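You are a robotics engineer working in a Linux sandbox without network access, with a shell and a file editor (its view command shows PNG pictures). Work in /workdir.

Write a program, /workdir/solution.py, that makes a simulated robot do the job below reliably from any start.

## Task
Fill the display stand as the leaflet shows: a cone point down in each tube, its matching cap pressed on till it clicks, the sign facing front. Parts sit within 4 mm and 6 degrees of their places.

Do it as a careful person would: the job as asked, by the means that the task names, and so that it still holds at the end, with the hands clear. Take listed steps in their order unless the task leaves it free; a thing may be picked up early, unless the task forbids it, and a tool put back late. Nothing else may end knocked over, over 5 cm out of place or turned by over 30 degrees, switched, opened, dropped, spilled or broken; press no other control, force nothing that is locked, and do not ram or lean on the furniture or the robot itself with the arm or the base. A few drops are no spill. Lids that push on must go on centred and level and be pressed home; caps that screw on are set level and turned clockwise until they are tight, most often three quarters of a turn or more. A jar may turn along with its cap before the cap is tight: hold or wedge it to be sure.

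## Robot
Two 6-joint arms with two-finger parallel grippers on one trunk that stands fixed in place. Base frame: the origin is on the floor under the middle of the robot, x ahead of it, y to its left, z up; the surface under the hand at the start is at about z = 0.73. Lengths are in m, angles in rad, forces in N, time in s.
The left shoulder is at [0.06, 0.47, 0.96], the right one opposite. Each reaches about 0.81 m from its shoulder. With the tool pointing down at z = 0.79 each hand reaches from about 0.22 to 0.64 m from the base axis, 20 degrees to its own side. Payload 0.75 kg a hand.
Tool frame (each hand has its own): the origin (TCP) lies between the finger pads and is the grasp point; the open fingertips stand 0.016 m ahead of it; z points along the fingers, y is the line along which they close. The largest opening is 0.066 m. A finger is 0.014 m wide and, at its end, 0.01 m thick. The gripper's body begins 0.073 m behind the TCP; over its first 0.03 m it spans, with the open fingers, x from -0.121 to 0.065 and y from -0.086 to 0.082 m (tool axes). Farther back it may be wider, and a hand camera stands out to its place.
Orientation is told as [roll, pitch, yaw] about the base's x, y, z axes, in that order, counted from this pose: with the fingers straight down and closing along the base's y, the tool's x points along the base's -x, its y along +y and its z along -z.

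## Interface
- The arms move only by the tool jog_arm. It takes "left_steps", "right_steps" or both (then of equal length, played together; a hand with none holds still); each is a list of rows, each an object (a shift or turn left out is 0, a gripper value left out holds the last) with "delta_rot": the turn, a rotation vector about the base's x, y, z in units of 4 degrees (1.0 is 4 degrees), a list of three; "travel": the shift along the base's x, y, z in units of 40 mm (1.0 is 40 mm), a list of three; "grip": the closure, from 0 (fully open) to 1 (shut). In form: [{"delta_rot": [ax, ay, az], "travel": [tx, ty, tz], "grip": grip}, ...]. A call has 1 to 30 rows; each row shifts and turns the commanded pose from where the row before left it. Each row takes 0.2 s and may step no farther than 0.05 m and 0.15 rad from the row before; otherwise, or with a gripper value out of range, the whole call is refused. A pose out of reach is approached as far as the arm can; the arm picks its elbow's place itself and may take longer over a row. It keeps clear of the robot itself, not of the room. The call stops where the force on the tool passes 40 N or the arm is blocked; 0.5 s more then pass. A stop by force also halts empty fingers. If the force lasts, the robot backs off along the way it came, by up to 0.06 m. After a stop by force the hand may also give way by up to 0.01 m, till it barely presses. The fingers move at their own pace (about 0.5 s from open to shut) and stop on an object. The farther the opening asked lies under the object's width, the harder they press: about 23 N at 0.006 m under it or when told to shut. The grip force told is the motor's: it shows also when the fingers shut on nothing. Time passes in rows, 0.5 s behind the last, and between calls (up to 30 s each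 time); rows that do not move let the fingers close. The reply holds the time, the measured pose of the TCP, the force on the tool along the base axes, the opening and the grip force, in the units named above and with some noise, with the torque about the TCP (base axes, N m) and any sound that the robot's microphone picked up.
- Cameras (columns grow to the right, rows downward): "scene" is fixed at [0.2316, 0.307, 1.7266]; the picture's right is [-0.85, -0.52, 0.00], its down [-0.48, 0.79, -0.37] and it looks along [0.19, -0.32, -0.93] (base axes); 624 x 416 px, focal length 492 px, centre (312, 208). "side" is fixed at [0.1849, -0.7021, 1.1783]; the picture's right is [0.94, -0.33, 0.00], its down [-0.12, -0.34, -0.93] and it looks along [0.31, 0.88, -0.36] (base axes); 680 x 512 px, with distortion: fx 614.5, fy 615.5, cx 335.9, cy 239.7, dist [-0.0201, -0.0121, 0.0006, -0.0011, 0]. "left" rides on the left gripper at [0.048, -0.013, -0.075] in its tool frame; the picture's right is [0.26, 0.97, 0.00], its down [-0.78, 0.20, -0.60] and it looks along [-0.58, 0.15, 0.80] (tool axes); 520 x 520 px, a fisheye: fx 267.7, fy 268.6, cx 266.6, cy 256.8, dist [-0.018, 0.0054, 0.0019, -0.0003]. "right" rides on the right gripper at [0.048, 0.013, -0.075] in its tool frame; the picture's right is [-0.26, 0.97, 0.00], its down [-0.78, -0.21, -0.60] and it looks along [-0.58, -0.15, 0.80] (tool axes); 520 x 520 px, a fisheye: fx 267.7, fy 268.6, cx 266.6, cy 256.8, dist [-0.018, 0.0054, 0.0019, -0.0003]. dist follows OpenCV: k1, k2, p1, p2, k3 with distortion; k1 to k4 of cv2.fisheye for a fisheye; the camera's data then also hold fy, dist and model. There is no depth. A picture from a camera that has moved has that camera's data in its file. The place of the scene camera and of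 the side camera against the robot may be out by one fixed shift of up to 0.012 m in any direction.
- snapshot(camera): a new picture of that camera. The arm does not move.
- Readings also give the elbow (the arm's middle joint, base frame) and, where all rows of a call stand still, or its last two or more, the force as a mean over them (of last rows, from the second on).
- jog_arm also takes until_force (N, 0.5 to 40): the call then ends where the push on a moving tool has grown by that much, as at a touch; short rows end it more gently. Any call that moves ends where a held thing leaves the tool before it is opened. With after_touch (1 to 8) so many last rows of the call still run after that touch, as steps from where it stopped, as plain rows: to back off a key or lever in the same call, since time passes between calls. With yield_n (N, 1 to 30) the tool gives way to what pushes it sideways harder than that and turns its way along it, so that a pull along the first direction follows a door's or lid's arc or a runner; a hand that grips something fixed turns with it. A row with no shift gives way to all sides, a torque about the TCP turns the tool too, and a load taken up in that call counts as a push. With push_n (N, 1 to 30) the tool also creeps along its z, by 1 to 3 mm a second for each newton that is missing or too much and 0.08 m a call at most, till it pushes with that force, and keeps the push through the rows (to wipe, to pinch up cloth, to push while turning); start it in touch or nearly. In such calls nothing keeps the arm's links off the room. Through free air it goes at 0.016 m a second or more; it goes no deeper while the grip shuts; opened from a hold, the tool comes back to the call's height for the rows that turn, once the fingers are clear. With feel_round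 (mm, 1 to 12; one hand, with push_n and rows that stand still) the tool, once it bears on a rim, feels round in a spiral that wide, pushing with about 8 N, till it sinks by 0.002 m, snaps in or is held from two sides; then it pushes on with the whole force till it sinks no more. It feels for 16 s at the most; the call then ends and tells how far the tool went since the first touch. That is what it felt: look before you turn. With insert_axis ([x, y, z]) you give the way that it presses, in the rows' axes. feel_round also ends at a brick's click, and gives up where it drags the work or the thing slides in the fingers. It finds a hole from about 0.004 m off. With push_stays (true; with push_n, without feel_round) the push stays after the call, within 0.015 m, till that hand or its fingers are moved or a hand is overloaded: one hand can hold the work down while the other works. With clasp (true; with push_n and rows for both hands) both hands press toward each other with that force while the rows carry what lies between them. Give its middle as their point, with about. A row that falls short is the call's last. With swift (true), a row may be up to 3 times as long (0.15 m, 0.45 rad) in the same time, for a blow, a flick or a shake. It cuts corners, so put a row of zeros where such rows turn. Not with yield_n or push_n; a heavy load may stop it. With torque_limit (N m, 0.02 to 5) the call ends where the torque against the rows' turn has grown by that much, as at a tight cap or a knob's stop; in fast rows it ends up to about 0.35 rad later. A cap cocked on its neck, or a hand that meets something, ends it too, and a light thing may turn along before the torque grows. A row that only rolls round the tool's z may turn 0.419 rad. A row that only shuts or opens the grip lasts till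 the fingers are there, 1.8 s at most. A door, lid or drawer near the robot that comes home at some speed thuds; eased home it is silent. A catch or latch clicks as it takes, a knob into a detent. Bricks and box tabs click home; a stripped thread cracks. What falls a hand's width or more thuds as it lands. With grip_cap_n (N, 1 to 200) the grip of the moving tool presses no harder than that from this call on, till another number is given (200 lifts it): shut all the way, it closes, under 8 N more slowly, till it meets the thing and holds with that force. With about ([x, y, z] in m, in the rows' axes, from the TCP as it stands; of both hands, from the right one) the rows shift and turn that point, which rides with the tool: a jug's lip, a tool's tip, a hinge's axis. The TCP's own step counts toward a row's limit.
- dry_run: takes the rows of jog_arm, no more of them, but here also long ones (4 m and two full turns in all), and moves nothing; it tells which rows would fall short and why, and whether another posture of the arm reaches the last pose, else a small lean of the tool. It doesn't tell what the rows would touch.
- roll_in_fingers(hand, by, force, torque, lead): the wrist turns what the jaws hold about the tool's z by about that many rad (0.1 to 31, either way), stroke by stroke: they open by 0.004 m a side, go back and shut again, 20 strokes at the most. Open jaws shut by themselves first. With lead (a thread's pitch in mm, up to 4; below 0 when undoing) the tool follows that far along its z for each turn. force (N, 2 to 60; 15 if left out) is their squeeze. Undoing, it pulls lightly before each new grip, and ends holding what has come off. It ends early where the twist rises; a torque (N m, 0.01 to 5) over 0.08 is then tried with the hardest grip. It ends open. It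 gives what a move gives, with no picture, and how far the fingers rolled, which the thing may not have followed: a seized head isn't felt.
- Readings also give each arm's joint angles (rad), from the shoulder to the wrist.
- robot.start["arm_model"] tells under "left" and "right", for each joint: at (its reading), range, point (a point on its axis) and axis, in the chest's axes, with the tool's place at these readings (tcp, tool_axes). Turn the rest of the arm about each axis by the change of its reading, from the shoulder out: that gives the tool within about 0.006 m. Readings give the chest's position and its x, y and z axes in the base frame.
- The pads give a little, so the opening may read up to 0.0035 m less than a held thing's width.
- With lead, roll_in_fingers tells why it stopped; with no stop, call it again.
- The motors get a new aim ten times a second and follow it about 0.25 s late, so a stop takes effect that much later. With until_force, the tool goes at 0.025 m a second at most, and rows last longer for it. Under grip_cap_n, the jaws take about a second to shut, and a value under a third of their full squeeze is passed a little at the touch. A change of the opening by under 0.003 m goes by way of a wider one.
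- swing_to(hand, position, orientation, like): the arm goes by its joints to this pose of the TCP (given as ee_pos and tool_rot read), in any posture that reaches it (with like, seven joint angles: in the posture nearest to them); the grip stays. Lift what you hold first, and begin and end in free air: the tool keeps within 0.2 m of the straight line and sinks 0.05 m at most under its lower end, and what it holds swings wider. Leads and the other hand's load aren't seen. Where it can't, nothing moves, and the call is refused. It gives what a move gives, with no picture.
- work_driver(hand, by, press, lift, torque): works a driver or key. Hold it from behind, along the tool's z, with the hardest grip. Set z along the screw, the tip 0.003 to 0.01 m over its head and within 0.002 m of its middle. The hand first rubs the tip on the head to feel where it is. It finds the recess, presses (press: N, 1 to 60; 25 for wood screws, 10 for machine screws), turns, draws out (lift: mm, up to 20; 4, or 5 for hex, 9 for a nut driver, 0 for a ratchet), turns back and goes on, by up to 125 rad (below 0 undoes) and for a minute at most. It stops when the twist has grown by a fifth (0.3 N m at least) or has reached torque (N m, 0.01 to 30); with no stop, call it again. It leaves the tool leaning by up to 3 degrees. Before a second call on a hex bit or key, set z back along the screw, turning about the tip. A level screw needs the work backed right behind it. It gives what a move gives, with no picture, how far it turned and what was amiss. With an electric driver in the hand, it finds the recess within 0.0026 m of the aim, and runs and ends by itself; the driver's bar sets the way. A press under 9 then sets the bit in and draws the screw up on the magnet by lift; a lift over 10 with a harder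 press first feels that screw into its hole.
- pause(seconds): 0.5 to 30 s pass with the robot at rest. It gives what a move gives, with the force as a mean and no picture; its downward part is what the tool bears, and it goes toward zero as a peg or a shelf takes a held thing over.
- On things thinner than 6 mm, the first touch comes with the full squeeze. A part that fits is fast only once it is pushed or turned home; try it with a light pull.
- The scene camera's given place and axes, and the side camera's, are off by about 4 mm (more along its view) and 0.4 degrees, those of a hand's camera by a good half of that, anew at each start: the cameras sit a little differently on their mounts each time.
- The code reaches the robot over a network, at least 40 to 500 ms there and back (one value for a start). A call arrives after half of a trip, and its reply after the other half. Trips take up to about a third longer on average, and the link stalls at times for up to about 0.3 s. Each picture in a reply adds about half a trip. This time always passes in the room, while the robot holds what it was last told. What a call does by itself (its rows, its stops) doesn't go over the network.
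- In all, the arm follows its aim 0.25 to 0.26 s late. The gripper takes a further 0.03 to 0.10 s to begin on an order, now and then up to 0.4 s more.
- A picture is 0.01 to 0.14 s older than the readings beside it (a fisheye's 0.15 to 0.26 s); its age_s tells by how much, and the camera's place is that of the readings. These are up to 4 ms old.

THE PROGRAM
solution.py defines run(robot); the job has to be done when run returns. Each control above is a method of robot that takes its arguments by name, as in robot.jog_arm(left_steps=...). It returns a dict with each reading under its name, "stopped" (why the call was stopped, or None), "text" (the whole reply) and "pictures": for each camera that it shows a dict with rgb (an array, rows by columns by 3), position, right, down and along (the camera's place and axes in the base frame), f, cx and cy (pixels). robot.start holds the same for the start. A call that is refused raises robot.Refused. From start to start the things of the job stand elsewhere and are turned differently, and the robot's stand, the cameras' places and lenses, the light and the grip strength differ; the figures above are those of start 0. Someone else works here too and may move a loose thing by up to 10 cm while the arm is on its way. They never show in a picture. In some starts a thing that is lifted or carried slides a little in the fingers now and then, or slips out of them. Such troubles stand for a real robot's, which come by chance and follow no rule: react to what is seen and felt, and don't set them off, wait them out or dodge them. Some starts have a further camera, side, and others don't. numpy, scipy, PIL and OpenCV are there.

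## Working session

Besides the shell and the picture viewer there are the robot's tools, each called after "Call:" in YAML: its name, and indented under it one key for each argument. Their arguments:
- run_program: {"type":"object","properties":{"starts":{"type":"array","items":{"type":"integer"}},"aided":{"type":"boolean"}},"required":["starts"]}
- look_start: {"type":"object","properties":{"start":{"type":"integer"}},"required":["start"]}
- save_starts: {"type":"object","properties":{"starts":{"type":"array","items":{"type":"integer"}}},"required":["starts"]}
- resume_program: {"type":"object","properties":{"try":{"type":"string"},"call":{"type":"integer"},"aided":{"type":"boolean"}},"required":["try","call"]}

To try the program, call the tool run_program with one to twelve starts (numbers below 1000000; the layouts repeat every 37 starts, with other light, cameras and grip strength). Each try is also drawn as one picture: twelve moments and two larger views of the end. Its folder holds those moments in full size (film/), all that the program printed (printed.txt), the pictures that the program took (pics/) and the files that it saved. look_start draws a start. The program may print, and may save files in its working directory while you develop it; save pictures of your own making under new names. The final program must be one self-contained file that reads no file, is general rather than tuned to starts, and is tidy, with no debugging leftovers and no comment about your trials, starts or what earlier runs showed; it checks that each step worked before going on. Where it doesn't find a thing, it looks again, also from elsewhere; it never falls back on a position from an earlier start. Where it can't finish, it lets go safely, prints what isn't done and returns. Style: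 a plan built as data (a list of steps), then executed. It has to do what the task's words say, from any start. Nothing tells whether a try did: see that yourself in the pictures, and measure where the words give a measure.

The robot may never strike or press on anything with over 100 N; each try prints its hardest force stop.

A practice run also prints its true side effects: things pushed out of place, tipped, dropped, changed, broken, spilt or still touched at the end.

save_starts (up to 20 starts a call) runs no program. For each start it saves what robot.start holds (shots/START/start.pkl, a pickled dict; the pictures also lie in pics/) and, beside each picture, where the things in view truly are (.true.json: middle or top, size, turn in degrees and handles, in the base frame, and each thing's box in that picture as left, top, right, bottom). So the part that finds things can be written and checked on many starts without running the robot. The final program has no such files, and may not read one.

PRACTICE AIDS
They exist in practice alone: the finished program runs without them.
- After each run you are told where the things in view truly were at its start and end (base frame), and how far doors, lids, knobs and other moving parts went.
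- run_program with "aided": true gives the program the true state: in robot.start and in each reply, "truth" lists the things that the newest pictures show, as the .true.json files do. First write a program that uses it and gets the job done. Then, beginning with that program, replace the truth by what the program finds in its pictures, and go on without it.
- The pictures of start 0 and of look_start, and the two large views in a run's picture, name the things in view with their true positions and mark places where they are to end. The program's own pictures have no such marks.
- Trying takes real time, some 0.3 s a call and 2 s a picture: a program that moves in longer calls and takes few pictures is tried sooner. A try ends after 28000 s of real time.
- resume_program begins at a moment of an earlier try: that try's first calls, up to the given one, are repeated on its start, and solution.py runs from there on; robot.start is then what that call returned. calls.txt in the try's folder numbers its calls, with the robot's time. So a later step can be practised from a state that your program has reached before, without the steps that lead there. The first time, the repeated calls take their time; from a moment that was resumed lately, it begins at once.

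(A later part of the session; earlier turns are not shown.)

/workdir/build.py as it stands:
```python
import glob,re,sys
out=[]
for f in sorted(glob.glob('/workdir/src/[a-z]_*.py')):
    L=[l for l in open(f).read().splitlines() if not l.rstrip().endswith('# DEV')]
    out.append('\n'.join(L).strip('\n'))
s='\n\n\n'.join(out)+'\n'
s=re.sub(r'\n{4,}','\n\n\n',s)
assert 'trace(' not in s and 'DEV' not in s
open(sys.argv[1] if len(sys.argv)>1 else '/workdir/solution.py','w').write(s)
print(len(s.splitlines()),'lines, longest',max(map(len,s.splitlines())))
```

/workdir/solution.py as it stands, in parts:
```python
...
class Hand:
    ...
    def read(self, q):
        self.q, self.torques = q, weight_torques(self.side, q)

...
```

```bash
cd /workdir; python build.py && python -c "import ast;ast.parse(open('solution.py').read())" && cp solution.py cand_027.py; diff good_026.py solution.py | head -80
```

```text
2315 lines, longest 130
1313a1314
> SIGN_PLAY = [(0.1, 0, 0), (-0.1, 0, 0)]
1366a1368,1373
> def squared(shape, G):
>     """A grasp without the spin or lean with which it was taken: the jaws set a part square to them."""
>     turn = [np.arctan(G[2, 1] / G[1, 1]), 0, 0] if shape is SIGN else [0, 0, np.arctan2(-G[0, 1], G[1, 1])]
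>     return pose(rot(turn).T) @ G
> 
> 
1468,1471c1475,1483
<     """The cost of taking a part that has the pose T by a grasp, and that grasp in its best spin about the part."""
<     options = [flat_pose(0, 0, spin, 0) @ G for spin in spins(shape, T)]
<     cost, k = room.cheapest(hand, [T @ G for G in options], hand_solid(GRIPS[shape].to_take), loaded(shape, inv(G)), limit)
<     return cost, None if k is None else options[k]
---
>     """The cost of taking a part that has the pose T by a grasp, and that grasp in its best spin or lean."""
>     best = np.inf, None
>     for extra, turns in ((0, np.outer(spins(shape, T), UP)), (1.5, SIGN_PLAY if shape is SIGN else [])):
>         options = [pose(rot(turn)) @ G for turn in turns]
>         cost, k = room.cheapest(hand, [T @ option for option in options], hand_solid(GRIPS[shape].to_take),
>                                 loaded(shape, inv(G)), min(limit, best[0]) - extra)
>         if k is not None:
>             best = cost + extra, options[k]
>     return best
1506,1507c1518,1519
<         taking, G = plan_taking(room, hand, shape, T, G, limit - cost)
<         if G is not None:
---
>         taking, taken = plan_taking(room, hand, shape, T, G, limit - cost)
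>         if taken is not None:
1510c1522
<                 limit, best = cost, (cost, [(hand, G)])
---
>                 limit, best = cost, (cost, [(hand, taken)])
1587c1599,1600
<                 more, _, B = plan_meeting(shape, *route[-1], hand, G) if route[-1][0] is not hand else (np.inf, None, None)
---
>                 giver, A = route[-1]
>                 more, _, B = plan_meeting(shape, giver, squared(shape, A), hand, G) if giver is not hand else [None] * 3
1998,1999c2011
<         local = shifted(inv(G), (pinch - PINCH) * [1, 0, 1])
<         hold(arm.hand, part, local if part.shape is SIGN else spun(local, np.arctan2(-G[0, 1], G[1, 1])), PINCHED)
---
>         hold(arm.hand, part, shifted(inv(squared(part.shape, G)), (pinch - PINCH) * [1, 0, 1]), PINCHED)
```

Call:
run_program:
  starts: [240,277,314,212,213,214,215,216,217,218,219,245]

```text
start 240: the program ran to its end; ended at 810 s after 352 calls; force stops 0; side effects: none; picture: runs/027_start240/film.png
truly, at the start (base frame, m): display stand middle [0.29, 0.029, 0.758], turned -10.0 degrees; clear tube middle [0.447, 0.264, 0.795], turned -73.0 degrees; brown cone middle [0.512, -0.125, 0.792], turned -103.0 degrees; clear tube middle [0.46, 0.22, 0.795], turned -73.0 degrees; white cone middle [0.424, -0.105, 0.792], turned -103.0 degrees; clear tube middle [0.474, 0.177, 0.795], turned -73.0 degrees; pink cone middle [0.468, -0.115, 0.792], turned -103.0 degrees; clear tube middle [0.491, 0.278, 0.795], turned -73.0 degrees; brown cone middle [0.504, -0.162, 0.792], turned -103.0 degrees; clear tube middle [0.504, 0.234, 0.795], turned -73.0 degrees; white cone middle [0.416, -0.142, 0.792], turned -103.0 degrees; clear tube middle [0.518, 0.19, 0.795], turned -73.0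 degrees; pink cone middle [0.46, -0.152, 0.792], turned -103.0 degrees; sign middle [0.268, -0.288, 0.757], turned -93.0 degrees; brown cap middle [0.207, 0.167, 0.738], turned -103.0 degrees; white cap middle [0.209, 0.261, 0.738], turned -108.0 degrees
truly, at the end (base frame, m): display stand middle [0.29, 0.029, 0.758], turned -10.0 degrees; clear tube middle [0.333, 0.009, 0.797], turned -105.0 degrees; brown cone middle [0.25, 0.071, 0.817], turned -74.0 degrees; clear tube middle [0.242, 0.024, 0.797], turned -106.0 degrees; white cone middle [0.297, 0.065, 0.817], turned -95.0 degrees; clear tube middle [0.296, 0.064, 0.816], turned -105.0 degrees; pink cone middle [0.34, 0.058, 0.816], turned -106.0 degrees; clear tube middle [0.287, 0.017, 0.797], turned -106.0 degrees; brown cone middle [0.24, 0.024, 0.797], turned -72.0 degrees; clear tube middle [0.34, 0.057, 0.816], turned -106.0 degrees; white cone middle [0.286, 0.017, 0.796], turned -82.0 degrees; clear tube middle [0.25, 0.072, 0.816], turned -99.0 degrees; pink cone middle [0.332, 0.01, 0.796], turned -70.0 degrees; sign middle [0.281, -0.019, 0.757], turned -10.0 degrees; brown cap middle [0.25, 0.072, 0.873], turned 19.0 degrees; white cap middle [0.296, 0.064, 0.873], turned 2.0 degrees
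done

start 277: the program ran to its end; ended at 910 s after 385 calls; force stops 0; side effects: none; picture: runs/027_start277/film.png
truly, at the start (base frame, m): display stand middle [0.29, 0.029, 0.758], turned -10.0 degrees; clear tube middle [0.447, 0.264, 0.795], turned -73.0 degrees; brown cone middle [0.512, -0.125, 0.792], turned -103.0 degrees; clear tube middle [0.46, 0.22, 0.795], turned -73.0 degrees; white cone middle [0.424, -0.105, 0.792], turned -103.0 degrees; clear tube middle [0.474, 0.177, 0.795], turned -73.0 degrees; pink cone middle [0.468, -0.115, 0.792], turned -103.0 degrees; clear tube middle [0.491, 0.278, 0.795], turned -73.0 degrees; brown cone middle [0.504, -0.162, 0.792], turned -103.0 degrees; clear tube middle [0.504, 0.234, 0.795], turned -73.0 degrees; white cone middle [0.416, -0.142, 0.792], turned -103.0 degrees; clear tube middle [0.518, 0.19, 0.795], turned -73.0 degrees; pink cone middle [0.46, -0.152, 0.792], turned -103.0 degrees; sign middle [0.268, -0.288, 0.757], turned -93.0 degrees; brown cap middle [0.207, 0.167, 0.738], turned -103.0 degrees; white cap middle [0.209, 0.261, 0.738], turned -108.0 degrees
truly, at the end (base frame, m): display stand middle [0.289, 0.029, 0.758], turned -10.0 degrees; clear tube middle [0.333, 0.009, 0.797], turned -106.0 degrees; brown cone middle [0.249, 0.071, 0.817], turned -73.0 degrees; clear tube middle [0.242, 0.026, 0.797], turned -104.0 degrees; white cone middle [0.296, 0.066, 0.816], turned -94.0 degrees; clear tube middle [0.295, 0.065, 0.816], turned -105.0 degrees; pink cone middle [0.34, 0.057, 0.816], turned -110.0 degrees; clear tube middle [0.287, 0.017, 0.797], turned -105.0 degrees; brown cone middle [0.24, 0.026, 0.797], turned -74.0 degrees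; clear tube middle [0.341, 0.057, 0.816], turned -105.0 degrees; white cone middle [0.285, 0.016, 0.797], turned -77.0 degrees; clear tube middle [0.25, 0.073, 0.816], turned -101.0 degrees; pink cone middle [0.331, 0.009, 0.796], turned -71.0 degrees; sign middle [0.28, -0.018, 0.757], turned -10.0 degrees; brown cap middle [0.25, 0.073, 0.873], turned 19.0 degrees; white cap middle [0.295, 0.065, 0.873], turned 1.0 degrees
done

start 314: the program ran to its end; ended at 737 s after 359 calls; force stops 0; side effects: none; picture: runs/027_start314/film.png
truly, at the start (base frame, m): display stand middle [0.29, 0.029, 0.758], turned -10.0 degrees; clear tube middle [0.447, 0.264, 0.795], turned -73.0 degrees; brown cone middle [0.512, -0.125, 0.792], turned -103.0 degrees; clear tube middle [0.46, 0.22, 0.795], turned -73.0 degrees; white cone middle [0.424, -0.105, 0.792], turned -103.0 degrees; clear tube middle [0.474, 0.177, 0.795], turned -73.0 degrees; pink cone middle [0.468, -0.115, 0.792], turned -103.0 degrees; clear tube middle [0.491, 0.278, 0.795], turned -73.0 degrees; brown cone middle [0.504, -0.162, 0.792], turned -103.0 degrees; clear tube middle [0.504, 0.234, 0.795], turned -73.0 degrees; white cone middle [0.416, -0.142, 0.792], turned -103.0 degrees; clear tube middle [0.518, 0.19, 0.795], turned -73.0 degrees; pink cone middle [0.46, -0.152, 0.792], turned -103.0 degrees; sign middle [0.268, -0.288, 0.757], turned -93.0 degrees; brown cap middle [0.207, 0.167, 0.738], turned -103.0 degrees; white cap middle [0.209, 0.261, 0.738], turned -108.0 degrees
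truly, at the end (base frame, m): display stand middle [0.29, 0.029, 0.758], turned -10.0 degrees; clear tube middle [0.333, 0.009, 0.797], turned -105.0 degrees; brown cone middle [0.25, 0.071, 0.817], turned -77.0 degrees; clear tube middle [0.242, 0.025, 0.797], turned -118.0 degrees; white cone middle [0.295, 0.063, 0.817], turned -95.0 degrees; clear tube middle [0.296, 0.064, 0.816], turned -106.0 degrees; pink cone middle [0.34, 0.055, 0.817], turned -106.0 degrees; clear tube middle [0.288, 0.017, 0.797], turned -106.0 degrees; brown cone middle [0.241, 0.024, 0.797], turned -69.0 degrees; clear tube middle [0.342, 0.056, 0.816], turned -106.0 degrees; white cone middle [0.289, 0.018, 0.796], turned -82.0 degrees; clear tube middle [0.25, 0.072, 0.816], turned -104.0 degrees; pink cone middle [0.333, 0.007, 0.796], turned -72.0 degrees; sign middle [0.281, -0.019, 0.757], turned -10.0 degrees; brown cap middle [0.25, 0.072, 0.873], turned 19.0 degrees; white cap middle [0.296, 0.064, 0.873], turned 1.0 degrees
done

start 212: the program ran to its end; ended at 754 s after 354 calls; force stops 0; side effects: none; picture: runs/027_start212/film.png
truly, at the start (base frame, m): display stand middle [0.389, 0.126, 0.758], turned -136.0 degrees; clear tube middle [0.541, 0.34, 0.795], turned -82.0 degrees; brown cone middle [0.5, -0.032, 0.792], turned -84.0 degrees; clear tube middle [0.547, 0.294, 0.795], turned -82.0 degrees; white cone middle [0.41, -0.042, 0.792], turned -84.0 degrees; clear tube middle [0.553, 0.249, 0.795], turned -82.0 degrees; pink cone middle [0.455, -0.037, 0.792], turned -84.0 degrees; clear tube middle [0.587, 0.346, 0.795], turned -82.0 degrees; brown cone middle [0.504, -0.07, 0.792], turned -84.0 degrees; clear tube middle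 [0.593, 0.3, 0.795], turned -82.0 degrees; white cone middle [0.414, -0.08, 0.792], turned -84.0 degrees; clear tube middle [0.599, 0.255, 0.795], turned -82.0 degrees; pink cone middle [0.459, -0.075, 0.792], turned -84.0 degrees; sign middle [0.519, -0.181, 0.757], turned -85.0 degrees; brown cap middle [0.363, 0.273, 0.738], turned -101.0 degrees; white cap middle [0.487, 0.418, 0.738], turned -57.0 degrees
truly, at the end (base frame, m): display stand middle [0.389, 0.126, 0.758], turned -137.0 degrees; clear tube middle [0.414, 0.166, 0.797], turned -88.0 degrees; brown cone middle [0.412, 0.166, 0.797], turned -3.0 degrees; clear tube middle [0.347, 0.103, 0.797], turned -100.0 degrees; white cone middle [0.379, 0.134, 0.796], turned -52.0 degrees; clear tube middle [0.38, 0.135, 0.797], turned -102.0 degrees; pink cone middle [0.378, 0.069, 0.817], turned -75.0 degrees; clear tube middle [0.447, 0.131, 0.816], turned -89.0 degrees; brown cone middle [0.447, 0.13, 0.816], turned -119.0 degrees; clear tube middle [0.38, 0.068, 0.816], turned -100.0 degrees; white cone middle [0.412, 0.1, 0.817], turned -43.0 degrees; clear tube middle [0.413, 0.1, 0.816], turned -113.0 degrees; pink cone middle [0.346, 0.103, 0.796], turned -112.0 degrees; sign middle [0.357, 0.162, 0.757], turned -137.0 degrees; brown cap middle [0.414, 0.166, 0.853], turned -105.0 degrees; white cap middle [0.38, 0.135, 0.853], turned -98.0 degrees
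done

start 213: the program ran to its end; ended at 760 s after 358 calls; force stops 0; side effects: none; picture: runs/027_start213/film.png
truly, at the start (base frame, m): display stand middle [0.439, 0.037, 0.758], turned -123.0 degrees; clear tube middle [0.579, 0.201, 0.795], turned -92.0 degrees; brown cone middle [0.552, -0.128, 0.792], turned -89.0 degrees; clear tube middle [0.577, 0.155, 0.795], turned -92.0 degrees; white cone middle [0.462, -0.129, 0.792], turned -89.0 degrees; clear tube middle [0.575, 0.109, 0.795], turned -92.0 degrees; pink cone middle [0.507, -0.128, 0.792], turned -89.0 degrees; clear tube middle [0.625, 0.199, 0.795], turned -92.0 degrees; brown cone middle [0.552, -0.166, 0.792], turned -89.0 degrees; clear tube middle [0.623, 0.153, 0.795], turned -92.0 degrees; white cone middle [0.463, -0.167, 0.792], turned -89.0 degrees; clear tube middle [0.621, 0.107, 0.795], turned -92.0 degrees; pink cone middle [0.508, -0.166, 0.792], turned -89.0 degrees; sign middle [0.388, -0.204, 0.757], turned -90.0 degrees; brown cap middle [0.349, 0.218, 0.738], turned -123.0 degrees; white cap middle [0.32, 0.268, 0.738], turned -79.0 degrees
truly, at the end (base frame, m): display stand middle [0.438, 0.035, 0.758], turned -122.0 degrees; clear tube middle [0.403, 0.003, 0.797], turned -97.0 degrees; brown cone middle [0.493, 0.053, 0.816], turned -52.0 degrees; clear tube middle [0.427, 0.042, 0.797], turned -99.0 degrees; white cone middle [0.429, 0.043, 0.797], turned -99.0 degrees; clear tube middle [0.444, -0.022, 0.816], turned -110.0 degrees; pink cone middle [0.442, -0.024, 0.817], turned -80.0 degrees; clear tube middle [0.452, 0.081, 0.797], turned -122.0 degrees; brown cone middle [0.45, 0.079, 0.797], turned -115.0 degrees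; clear tube middle [0.468, 0.017, 0.816], turned -122.0 degrees; white cone middle [0.466, 0.016, 0.817], turned -122.0 degrees; clear tube middle [0.493, 0.055, 0.816], turned -122.0 degrees; pink cone middle [0.402, 0.001, 0.797], turned -68.0 degrees; sign middle [0.397, 0.062, 0.757], turned -122.0 degrees; brown cap middle [0.493, 0.055, 0.873], turned -52.0 degrees; white cap middle [0.468, 0.017, 0.873], turned -11.0 degrees
done

start 214: the program ran to its end; ended at 800 s after 374 calls; force stops 0; side effects: none; picture: runs/027_start214/film.png
truly, at the start (base frame, m): display stand middle [0.495, 0.02, 0.758], turned -95.0 degrees; clear tube middle [0.494, 0.292, 0.795], turned -81.0 degrees; brown cone middle [0.616, -0.143, 0.792], turned -75.0 degrees; clear tube middle [0.501, 0.247, 0.795], turned -81.0 degrees; white cone middle [0.529, -0.166, 0.792], turned -75.0 degrees; clear tube middle [0.508, 0.202, 0.795], turned -81.0 degrees; pink cone middle [0.572, -0.155, 0.792], turned -75.0 degrees; clear tube middle [0.539, 0.3, 0.795], turned -81.0 degrees; brown cone middle [0.625, -0.18, 0.792], turned -75.0 degrees; clear tube middle [0.546, 0.254, 0.795], turned -81.0 degrees; white cone middle [0.538, -0.203, 0.792], turned -75.0 degrees; clear tube middle [0.553, 0.209, 0.795], turned -81.0 degrees; pink cone middle [0.582, -0.192, 0.792], turned -75.0 degrees; sign middle [0.348, -0.256, 0.757], turned -125.0 degrees; brown cap middle [0.317, 0.139, 0.738], turned -114.0 degrees; white cap middle [0.423, 0.301, 0.738], turned -81.0 degrees
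truly, at the end (base frame, m): display stand middle [0.495, 0.02, 0.758], turned -95.0 degrees; clear tube middle [0.479, -0.024, 0.797], turned -70.0 degrees; brown cone middle [0.534, 0.064, 0.816], turned -108.0 degrees; clear tube middle [0.488, 0.067, 0.797], turned -95.0 degrees; white cone middle [0.53, 0.018, 0.816], turned -97.0 degrees; clear tube middle [0.535, 0.063, 0.816], turned -59.0 degrees; pink cone middle [0.527, -0.029, 0.816], turned -84.0 degrees; clear tube middle [0.483, 0.022, 0.797], turned -95.0 degrees; brown cone middle [0.486, 0.067, 0.797], turned -65.0 degrees; clear tube middle [0.527, -0.028, 0.816], turned -60.0 degrees; white cone middle [0.481, 0.022, 0.797], turned -95.0 degrees; clear tube middle [0.531, 0.018, 0.816], turned -132.0 degrees; pink cone middle [0.478, -0.024, 0.796], turned -83.0 degrees; sign middle [0.447, 0.026, 0.757], turned -95.0 degrees; brown cap middle [0.535, 0.063, 0.873], turned -42.0 degrees; white cap middle [0.483, 0.022, 0.853], turned -165.0 degrees
done

start 215: the program ran to its end; ended at 872 s after 391 calls; force stops 0; side effects: none; picture: runs/027_start215/film.png
truly, at the start (base frame, m): display stand middle [0.45, -0.014, 0.758], turned -120.0 degrees; clear tube middle [0.529, 0.297, 0.795], turned -89.0 degrees; brown cone middle [0.567, -0.151, 0.792], turned -89.0 degrees; clear tube middle [0.53, 0.251, 0.795], turned -89.0 degrees; white cone middle [0.477, -0.152, 0.792], turned -89.0 degrees; clear tube middle [0.531, 0.205, 0.795], turned -89.0 degrees; pink cone middle [0.522, -0.152, 0.792], turned -89.0 degrees; clear tube middle [0.575, 0.297, 0.795], turned -89.0 degrees; brown cone middle [0.567, -0.189, 0.792], turned -89.0 degrees; clear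 tube middle [0.576, 0.251, 0.795], turned -89.0 degrees; white cone middle [0.477, -0.19, 0.792], turned -89.0 degrees; clear tube middle [0.577, 0.206, 0.795], turned -89.0 degrees; pink cone middle [0.522, -0.19, 0.792], turned -89.0 degrees; sign middle [0.544, -0.31, 0.757], turned -123.0 degrees; brown cap middle [0.483, 0.135, 0.738], turned -86.0 degrees; white cap middle [0.349, 0.175, 0.738], turned 29.0 degrees
truly, at the end (base frame, m): display stand middle [0.45, -0.014, 0.758], turned -120.0 degrees; clear tube middle [0.416, -0.048, 0.797], turned -86.0 degrees; brown cone middle [0.502, 0.007, 0.817], turned -51.0 degrees; clear tube middle [0.462, 0.032, 0.797], turned -85.0 degrees; white cone middle [0.481, -0.034, 0.817], turned -75.0 degrees; clear tube middle [0.458, -0.071, 0.816], turned -146.0 degrees; pink cone middle [0.456, -0.072, 0.817], turned -56.0 degrees; clear tube middle [0.439, -0.007, 0.797], turned -96.0 degrees; brown cone middle [0.461, 0.033, 0.797], turned -73.0 degrees; clear tube middle [0.505, 0.008, 0.816], turned -144.0 degrees; white cone middle [0.439, -0.006, 0.796], turned -84.0 degrees; clear tube middle [0.482, -0.032, 0.816], turned -168.0 degrees; pink cone middle [0.416, -0.047, 0.796], turned -96.0 degrees; sign middle [0.408, 0.011, 0.757], turned -120.0 degrees; brown cap middle [0.462, 0.032, 0.853], turned -93.0 degrees; white cap middle [0.439, -0.007, 0.853], turned -31.0 degrees
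put a pink cone in tube 6: the cone has missed its tube
done

start 216: the program ran to its end; ended at 779 s after 365 calls; force stops 0; side effects: none; picture: runs/027_start216/film.png
truly, at the start (base frame, m): display stand middle [0.454, 0.025, 0.758], turned 69.0 degrees; clear tube middle [0.543, 0.274, 0.795], turned -86.0 degrees; brown cone middle [0.456, -0.167, 0.792], turned -113.0 degrees; clear tube middle [0.546, 0.228, 0.795], turned -86.0 degrees; white cone middle [0.373, -0.132, 0.792], turned -113.0 degrees; clear tube middle [0.549, 0.182, 0.795], turned -86.0 degrees; pink cone middle [0.415, -0.15, 0.792], turned -113.0 degrees; clear tube middle [0.589, 0.277, 0.795], turned -86.0 degrees; brown cone middle [0.442, -0.202, 0.792], turned -113.0 degrees; clear tube middle [0.592, 0.231, 0.795], turned -86.0 degrees; white cone middle [0.359, -0.167, 0.792], turned -113.0 degrees; clear tube middle [0.595, 0.185, 0.795], turned -86.0 degrees; pink cone middle [0.4, -0.185, 0.792], turned -113.0 degrees; sign middle [0.452, -0.332, 0.757], turned -123.0 degrees; brown cap middle [0.369, 0.163, 0.738], turned 72.0 degrees; white cap middle [0.316, 0.182, 0.738], turned -71.0 degrees
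truly, at the end (base frame, m): display stand middle [0.453, 0.027, 0.758], turned 70.0 degrees; clear tube middle [0.449, -0.02, 0.797], turned -88.0 degrees; brown cone middle [0.448, -0.02, 0.796], turned -120.0 degrees; clear tube middle [0.465, 0.022, 0.797], turned -98.0 degrees; white cone middle [0.464, 0.022, 0.796], turned -73.0 degrees; clear tube middle [0.48, 0.066, 0.797], turned -98.0 degrees; pink cone middle [0.433, 0.081, 0.817], turned -158.0 degrees; clear tube middle [0.403, -0.005, 0.816], turned -98.0 degrees; brown cone middle [0.403, -0.006, 0.816], turned -95.0 degrees; clear tube middle [0.42, 0.039, 0.816], turned -98.0 degrees; white cone middle [0.418, 0.039, 0.817], turned -147.0 degrees; clear tube middle [0.435, 0.082, 0.816], turned -98.0 degrees; pink cone middle [0.478, 0.066, 0.797], turned -133.0 degrees; sign middle [0.499, 0.01, 0.757], turned 70.0 degrees; brown cap middle [0.449, -0.02, 0.853], turned 10.0 degrees; white cap middle [0.42, 0.039, 0.873], turned -85.0 degrees
done

start 217: the program ran to its end; ended at 747 s after 366 calls; force stops 0; side effects: none; picture: runs/027_start217/film.png
truly, at the start (base frame, m): display stand middle [0.437, 0.058, 0.758], turned 92.0 degrees; clear tube middle [0.432, 0.316, 0.795], turned -60.0 degrees; brown cone middle [0.409, -0.088, 0.792], turned -95.0 degrees; clear tube middle [0.455, 0.276, 0.795], turned -60.0 degrees; white cone middle [0.32, -0.08, 0.792], turned -95.0 degrees; clear tube middle [0.478, 0.237, 0.795], turned -60.0 degrees; pink cone middle [0.365, -0.084, 0.792], turned -95.0 degrees; clear tube middle [0.472, 0.339, 0.795], turned -60.0 degrees; brown cone middle [0.406, -0.126, 0.792], turned -95.0 degrees; clear tube middle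 [0.495, 0.299, 0.795], turned -60.0 degrees; white cone middle [0.316, -0.118, 0.792], turned -95.0 degrees; clear tube middle [0.518, 0.26, 0.795], turned -60.0 degrees; pink cone middle [0.361, -0.122, 0.792], turned -95.0 degrees; sign middle [0.37, -0.308, 0.757], turned -100.0 degrees; brown cap middle [0.273, 0.171, 0.738], turned -76.0 degrees; white cap middle [0.365, 0.312, 0.738], turned -107.0 degrees
truly, at the end (base frame, m): display stand middle [0.435, 0.058, 0.758], turned 92.0 degrees; clear tube middle [0.401, 0.011, 0.816], turned -89.0 degrees; brown cone middle [0.448, 0.013, 0.796], turned -120.0 degrees; clear tube middle [0.397, 0.102, 0.816], turned -90.0 degrees; white cone middle [0.446, 0.059, 0.796], turned -76.0 degrees; clear tube middle [0.449, 0.012, 0.797], turned -89.0 degrees; pink cone middle [0.444, 0.106, 0.797], turned -77.0 degrees; clear tube middle [0.446, 0.105, 0.797], turned -87.0 degrees; brown cone middle [0.402, 0.01, 0.816], turned -44.0 degrees; clear tube middle [0.399, 0.057, 0.816], turned -100.0 degrees; white cone middle [0.399, 0.058, 0.816], turned -111.0 degrees; clear tube middle [0.447, 0.058, 0.797], turned -88.0 degrees; pink cone middle [0.397, 0.101, 0.816], turned -28.0 degrees; sign middle [0.484, 0.059, 0.757], turned 92.0 degrees; brown cap middle [0.401, 0.011, 0.873], turned -80.0 degrees; white cap middle [0.447, 0.058, 0.853], turned -158.0 degrees
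done

start 218: the program ran to its end; ended at 747 s after 368 calls; force stops 0; side effects: none; picture: runs/027_start218/film.png
truly, at the start (base frame, m): display stand middle [0.364, 0.044, 0.758], turned -69.0 degrees; clear tube middle [0.463, 0.346, 0.795], turned -85.0 degrees; brown cone middle [0.446, -0.091, 0.792], turned -78.0 degrees; clear tube middle [0.467, 0.3, 0.795], turned -85.0 degrees; white cone middle [0.358, -0.11, 0.792], turned -78.0 degrees; clear tube middle [0.471, 0.254, 0.795], turned -85.0 degrees; pink cone middle [0.402, -0.101, 0.792], turned -78.0 degrees; clear tube middle [0.509, 0.35, 0.795], turned -85.0 degrees; brown cone middle [0.454, -0.128, 0.792], turned -78.0 degrees; clear tube middle [0.513, 0.304, 0.795], turned -85.0 degrees; white cone middle [0.366, -0.147, 0.792], turned -78.0 degrees; clear tube middle [0.517, 0.258, 0.795], turned -85.0 degrees; pink cone middle [0.41, -0.138, 0.792], turned -78.0 degrees; sign middle [0.478, -0.256, 0.757], turned -58.0 degrees; brown cap middle [0.275, 0.18, 0.738], turned 167.0 degrees; white cap middle [0.271, 0.337, 0.738], turned -114.0 degrees
truly, at the end (base frame, m): display stand middle [0.364, 0.045, 0.758], turned -69.0 degrees; clear tube middle [0.369, -0.003, 0.797], turned -105.0 degrees; brown cone middle [0.38, 0.101, 0.816], turned -20.0 degrees; clear tube middle [0.352, 0.04, 0.797], turned -105.0 degrees; white cone middle [0.352, 0.039, 0.797], turned -97.0 degrees; clear tube middle [0.336, 0.083, 0.797], turned -117.0 degrees; pink cone middle [0.415, 0.013, 0.817], turned -57.0 degrees; clear tube middle [0.414, 0.014, 0.816], turned -106.0 degrees; brown cone middle [0.336, 0.081, 0.797], turned -67.0 degrees; clear tube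 middle [0.397, 0.057, 0.816], turned -93.0 degrees; white cone middle [0.395, 0.056, 0.817], turned -34.0 degrees; clear tube middle [0.381, 0.1, 0.816], turned -107.0 degrees; pink cone middle [0.367, -0.005, 0.797], turned -76.0 degrees; sign middle [0.318, 0.028, 0.757], turned -69.0 degrees; brown cap middle [0.336, 0.083, 0.853], turned -131.0 degrees; white cap middle [0.397, 0.057, 0.873], turned -136.0 degrees
done

start 219: the program ran to its end; ended at 727 s after 359 calls; force stops 0; side effects: none; picture: runs/027_start219/film.png
truly, at the start (base frame, m): display stand middle [0.38, 0.075, 0.758], turned -120.0 degrees; clear tube middle [0.449, 0.388, 0.795], turned -83.0 degrees; brown cone middle [0.416, -0.068, 0.792], turned -89.0 degrees; clear tube middle [0.454, 0.343, 0.795], turned -83.0 degrees; white cone middle [0.326, -0.07, 0.792], turned -89.0 degrees; clear tube middle [0.46, 0.297, 0.795], turned -83.0 degrees; pink cone middle [0.371, -0.069, 0.792], turned -89.0 degrees; clear tube middle [0.494, 0.394, 0.795], turned -83.0 degrees; brown cone middle [0.417, -0.106, 0.792], turned -89.0 degrees; clear tube middle [0.5, 0.348, 0.795], turned -83.0 degrees; white cone middle [0.327, -0.108, 0.792], turned -89.0 degrees; clear tube middle [0.506, 0.303, 0.795], turned -83.0 degrees; pink cone middle [0.372, -0.107, 0.792], turned -89.0 degrees; sign middle [0.406, -0.209, 0.757], turned -121.0 degrees; brown cap middle [0.208, 0.212, 0.738], turned -113.0 degrees; white cap middle [0.389, 0.31, 0.738], turned -89.0 degrees
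truly, at the end (base frame, m): display stand middle [0.38, 0.075, 0.758], turned -120.0 degrees; clear tube middle [0.346, 0.041, 0.797], turned -107.0 degrees; brown cone middle [0.435, 0.097, 0.816], turned -107.0 degrees; clear tube middle [0.37, 0.08, 0.797], turned -118.0 degrees; white cone middle [0.369, 0.08, 0.797], turned -94.0 degrees; clear tube middle [0.393, 0.121, 0.797], turned -96.0 degrees; pink cone middle [0.346, 0.04, 0.796], turned -95.0 degrees; clear tube middle [0.411, 0.057, 0.816], turned -108.0 degrees; brown cone middle [0.395, 0.121, 0.797], turned -125.0 degrees; clear tube middle [0.435, 0.097, 0.816], turned -96.0 degrees; white cone middle [0.411, 0.057, 0.816], turned -96.0 degrees; clear tube middle [0.389, 0.017, 0.816], turned -95.0 degrees; pink cone middle [0.39, 0.016, 0.816], turned -83.0 degrees; sign middle [0.339, 0.1, 0.757], turned -120.0 degrees; brown cap middle [0.435, 0.097, 0.873], turned 8.0 degrees; white cap middle [0.37, 0.08, 0.853], turned -136.0 degrees
done

start 245: the program ran to its end; ended at 876 s after 401 calls; force stops 0; side effects: none; picture: runs/027_start245/film.png
truly, at the start (base frame, m): display stand middle [0.558, -0.013, 0.758], turned -87.0 degrees; clear tube middle [0.619, 0.212, 0.795], turned -76.0 degrees; brown cone middle [0.573, -0.152, 0.792], turned -85.0 degrees; clear tube middle [0.63, 0.167, 0.795], turned -76.0 degrees; white cone middle [0.483, -0.16, 0.792], turned -85.0 degrees; clear tube middle [0.642, 0.123, 0.795], turned -76.0 degrees; pink cone middle [0.528, -0.156, 0.792], turned -85.0 degrees; clear tube middle [0.663, 0.223, 0.795], turned -76.0 degrees; brown cone middle [0.576, -0.19, 0.792], turned -85.0 degrees; clear tube middle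 [0.675, 0.179, 0.795], turned -76.0 degrees; white cone middle [0.486, -0.198, 0.792], turned -85.0 degrees; clear tube middle [0.686, 0.134, 0.795], turned -76.0 degrees; pink cone middle [0.531, -0.194, 0.792], turned -85.0 degrees; sign middle [0.555, -0.302, 0.757], turned -54.0 degrees; brown cap middle [0.504, 0.12, 0.738], turned -122.0 degrees; white cap middle [0.622, 0.308, 0.738], turned -101.0 degrees
truly, at the end (base frame, m): display stand middle [0.558, -0.013, 0.758], turned -87.0 degrees; clear tube middle [0.548, -0.06, 0.797], turned -51.0 degrees; brown cone middle [0.592, 0.036, 0.817], turned -123.0 degrees; clear tube middle [0.546, -0.014, 0.797], turned -74.0 degrees; white cone middle [0.547, -0.015, 0.796], turned -14.0 degrees; clear tube middle [0.594, -0.011, 0.816], turned -52.0 degrees; pink cone middle [0.597, -0.057, 0.816], turned -4.0 degrees; clear tube middle [0.543, 0.033, 0.797], turned -87.0 degrees; brown cone middle [0.545, 0.034, 0.797], turned -124.0 degrees; clear tube middle [0.596, -0.057, 0.816], turned -160.0 degrees; white cone middle [0.593, -0.011, 0.816], turned 19.0 degrees; clear tube middle [0.591, 0.034, 0.816], turned -123.0 degrees; pink cone middle [0.546, -0.061, 0.797], turned -107.0 degrees; sign middle [0.509, -0.016, 0.757], turned -87.0 degrees; brown cap middle [0.543, 0.033, 0.853], turned -90.0 degrees; white cap middle [0.546, -0.014, 0.853], turned -90.0 degrees
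press a pink cap on tube 3: the pink cap is not where it was
done
```

View /workdir/runs/027_start215/film.png

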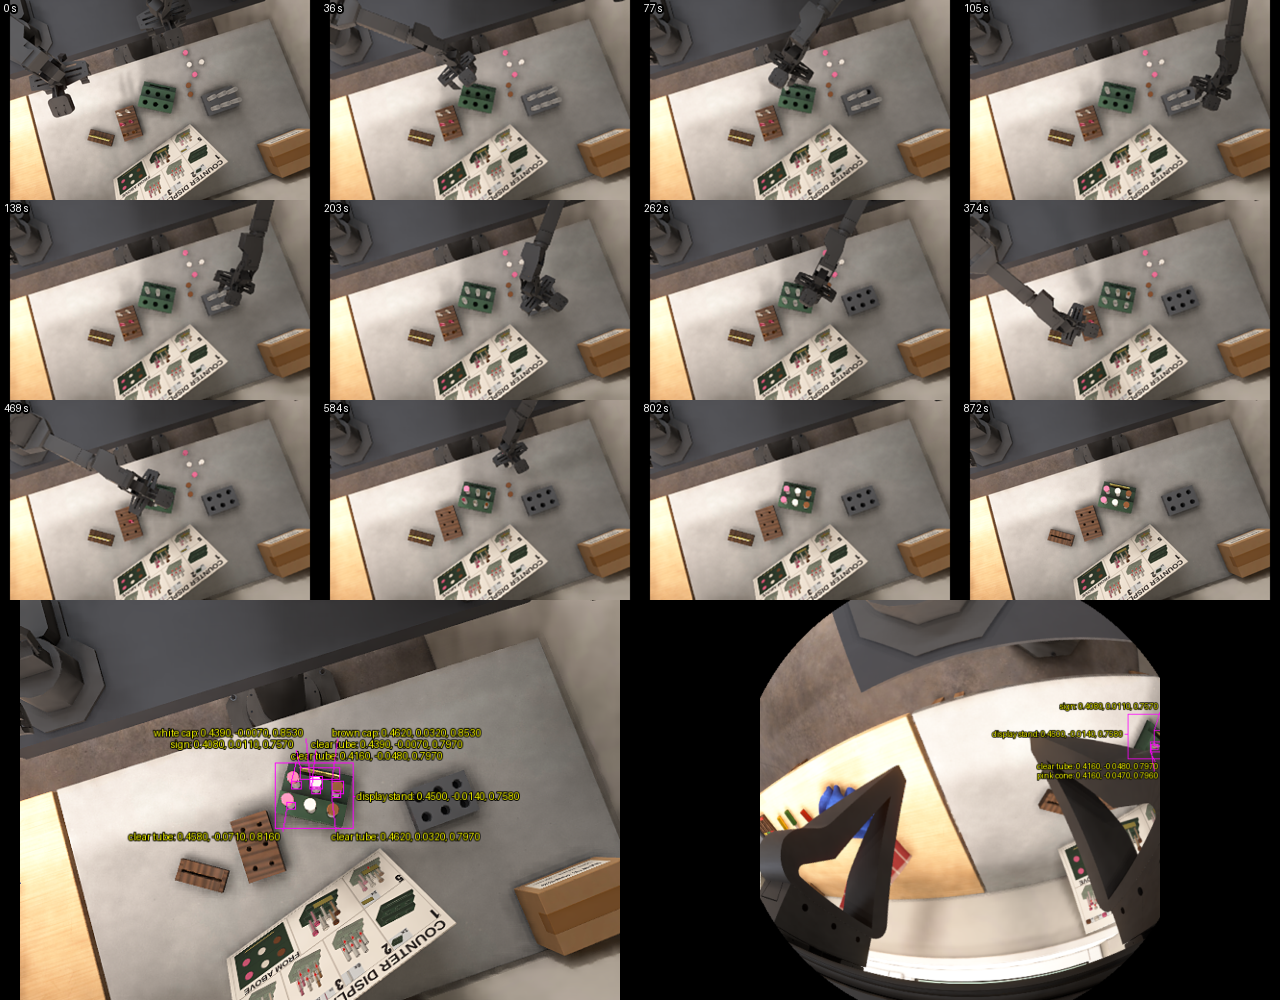

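View /workdir/runs/027_start245/film.png

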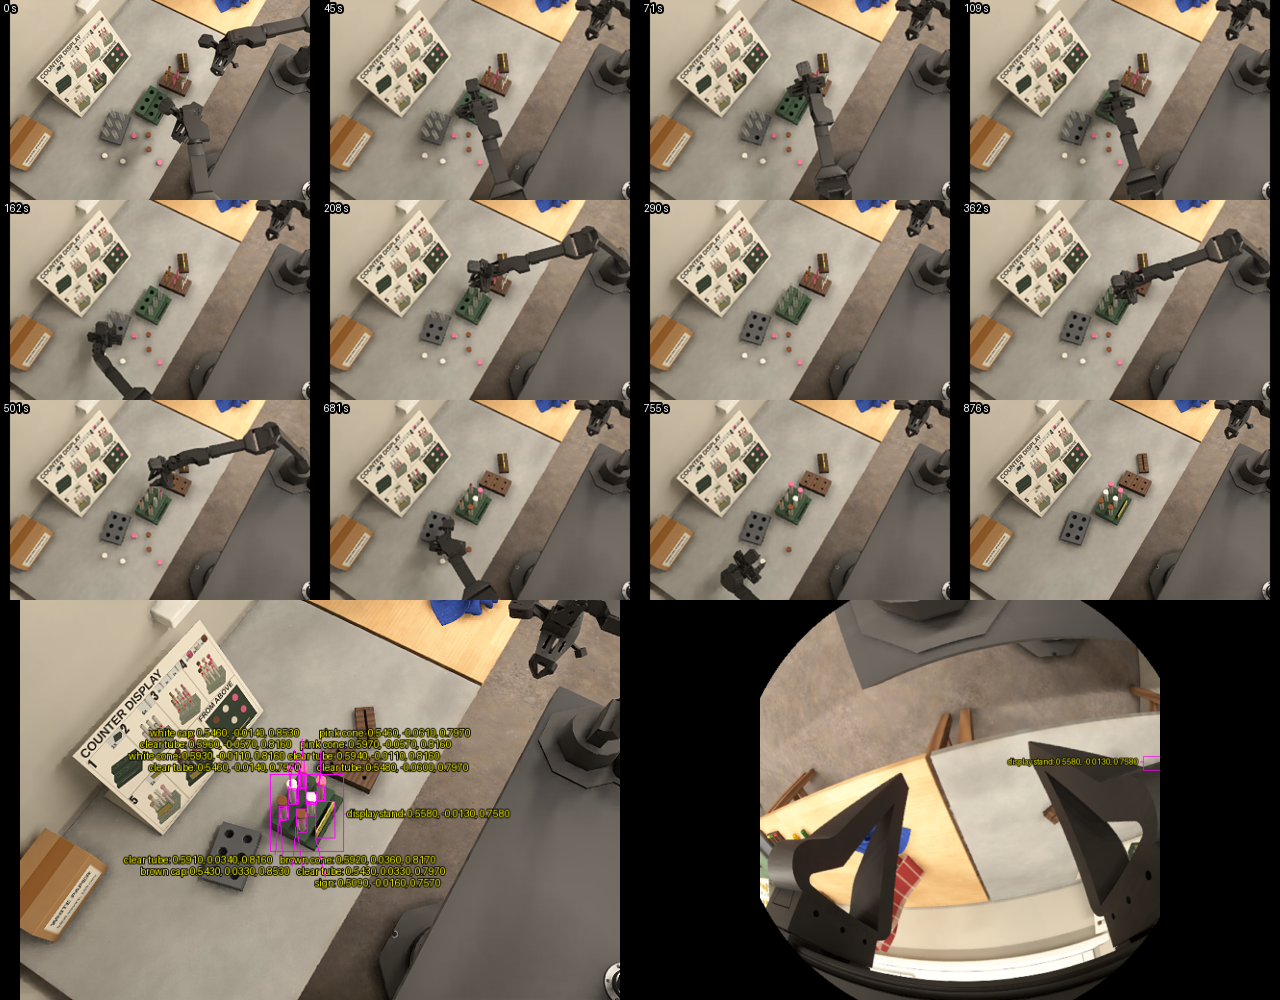

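```bash
cd /workdir; cp solution.py good_027.py; ls runs/027_start215 runs/027_start215/film; ls runs/027_start215/pics | wc -l; cat runs/027_start215/printed.txt; echo; cat runs/027_start245/printed.txt; df -h /workdir
```

```text
runs/027_start215:
calls.txt
film
film.png
pics
printed.txt
solution.py

runs/027_start215/film:
00_0s.png
01_36s.png
02_77s.png
03_105s.png
04_138s.png
05_203s.png
06_262s.png
07_374s.png
08_469s.png
09_584s.png
10_802s.png
11_872s.png
230
put a pink cone in tube 6: the cone has missed its tube
done

press a pink cap on tube 3: the pink cap is not where it was
done
Filesystem      Size  Used Avail Use% Mounted on
/dev/vda        252G  3.6G   78G   5% /
```

```bash
cd /workdir; head -c 1500 runs/027_start215/calls.txt; echo; grep -c snap runs/027_start*/calls.txt; ls runs/027_start215/pics | tail -12
cat > endviews.py <<'E'
import sys,glob,cv2,numpy as np,json
run=sys.argv[1]; tiles=[]
for d in sorted(glob.glob(f'runs/{run}_start*')):
    f=sorted(glob.glob(d+'/film/*.png'))[-1]; im=cv2.imread(f)
    hsv=cv2.cvtColor(im,cv2.COLOR_BGR2HSV)
    m=((hsv[...,0]>45)&(hsv[...,0]<90)&(hsv[...,1]>50)).astype(np.uint8); m=cv2.morphologyEx(m,cv2.MORPH_CLOSE,np.ones((11,11)))
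    n,l,st,c=cv2.connectedComponentsWithStats(m); k=1+np.argmax(st[1:,4]); x,y=c[k].astype(int); r=60
    im=cv2.copyMakeBorder(im,r,r,r,r,0); t=cv2.resize(im[y:y+2*r,x:x+2*r],(320,320),interpolation=cv2.INTER_CUBIC)
    cv2.putText(t,d.split('start')[1],(5,20),0,.7,(0,255,255),2); tiles.append(t)
while len(tiles)%4: tiles.append(np.zeros_like(tiles[0]))
cv2.imwrite('v/end.png',np.vstack([np.hstack(tiles[i:i+4]) for i in range(0,len(tiles),4)]))
E
python endviews.py 027
```

```text
1 3.5 s jog_arm
2 8.3 s jog_arm
3 8.7 s snapshot
4 26.6 s jog_arm
5 26.9 s snapshot
6 30.6 s jog_arm
7 30.9 s snapshot
8 35.6 s jog_arm
9 36.1 s snapshot
10 41.7 s jog_arm
11 47.1 s jog_arm
12 47.5 s snapshot
13 51.1 s jog_arm
14 51.5 s snapshot
15 55.8 s jog_arm
16 56.2 s snapshot
17 62.6 s jog_arm
18 62.9 s snapshot
19 66.1 s jog_arm
20 67.4 s jog_arm
21 69.1 s jog_arm
22 72.8 s jog_arm
23 77.2 s jog_arm
24 77.5 s snapshot
25 81.3 s jog_arm
26 81.6 s snapshot
27 85.2 s jog_arm
28 86.9 s jog_arm
29 88.1 s jog_arm
30 90.4 s jog_arm
31 90.7 s snapshot
32 93.8 s jog_arm
33 98.4 s jog_arm
34 98.9 s snapshot
35 102.3 s jog_arm
36 103.6 s jog_arm
37 105.2 s jog_arm
38 108.8 s jog_arm
39 113.0 s jog_arm
40 113.3 s snapshot
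41 117.6 s jog_arm
42 118.0 s snapshot
43 121.8 s jog_arm
44 123.7 s jog_arm
45 124.9 s jog_arm
46 127.4 s jog_arm
47 127.7 s snapshot
48 130.6 s jog_arm
49 134.3 s jog_arm
50 134.6 s snapshot
51 137.9 s jog_arm
52 140.0 s jog_arm
53 143.8 s jog_arm
54 147.4 s jog_arm
55 147.7 s snapshot
56 152.0 s jog_arm
57 152.3 s snapshot
58 155.5 s jog_arm
59 157.2 s jog_arm
60 158.7 s jog_arm
61 160.9 s jog_arm
62 161.3 s snapshot
63 164.5 s jog_arm
64 168.2 s jog_arm
65 168.5 s snapshot
66 171.6 s jog_arm
67 173.3 s jog_arm
68 176.9 s jog_arm
69 181.1 s jog_arm
70 181.5 s snapshot
71 185.1 s jog_arm
72 185.5 s snapshot
73 189.6 s jog_arm
74 191.4 s jog_arm
75 192.7 s jog_arm
76 195.0 s jog_arm
77 195.4 s snapshot
78 197.8 s jog_arm
79 202.6 s jog_arm
80 202.9 s snapshot
81
runs/027_start212/calls.txt:104
runs/027_start213/calls.txt:107
runs/027_start214/calls.txt:113
runs/027_start215/calls.txt:111
runs/027_start216/calls.txt:110
runs/027_start217/calls.txt:109
runs/027_start218/calls.txt:108
runs/027_start219/calls.txt:106
runs/027_start240/calls.txt:105
runs/027_start245/calls.txt:117
runs/027_start277/calls.txt:116
runs/027_start314/calls.txt:106
416_right.json
416_right.png
418_right.json
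418_right.png
424_right.json
424_right.png
426_right.json
426_right.png
430_right.json
430_right.png
438_right.json
438_right.png
```

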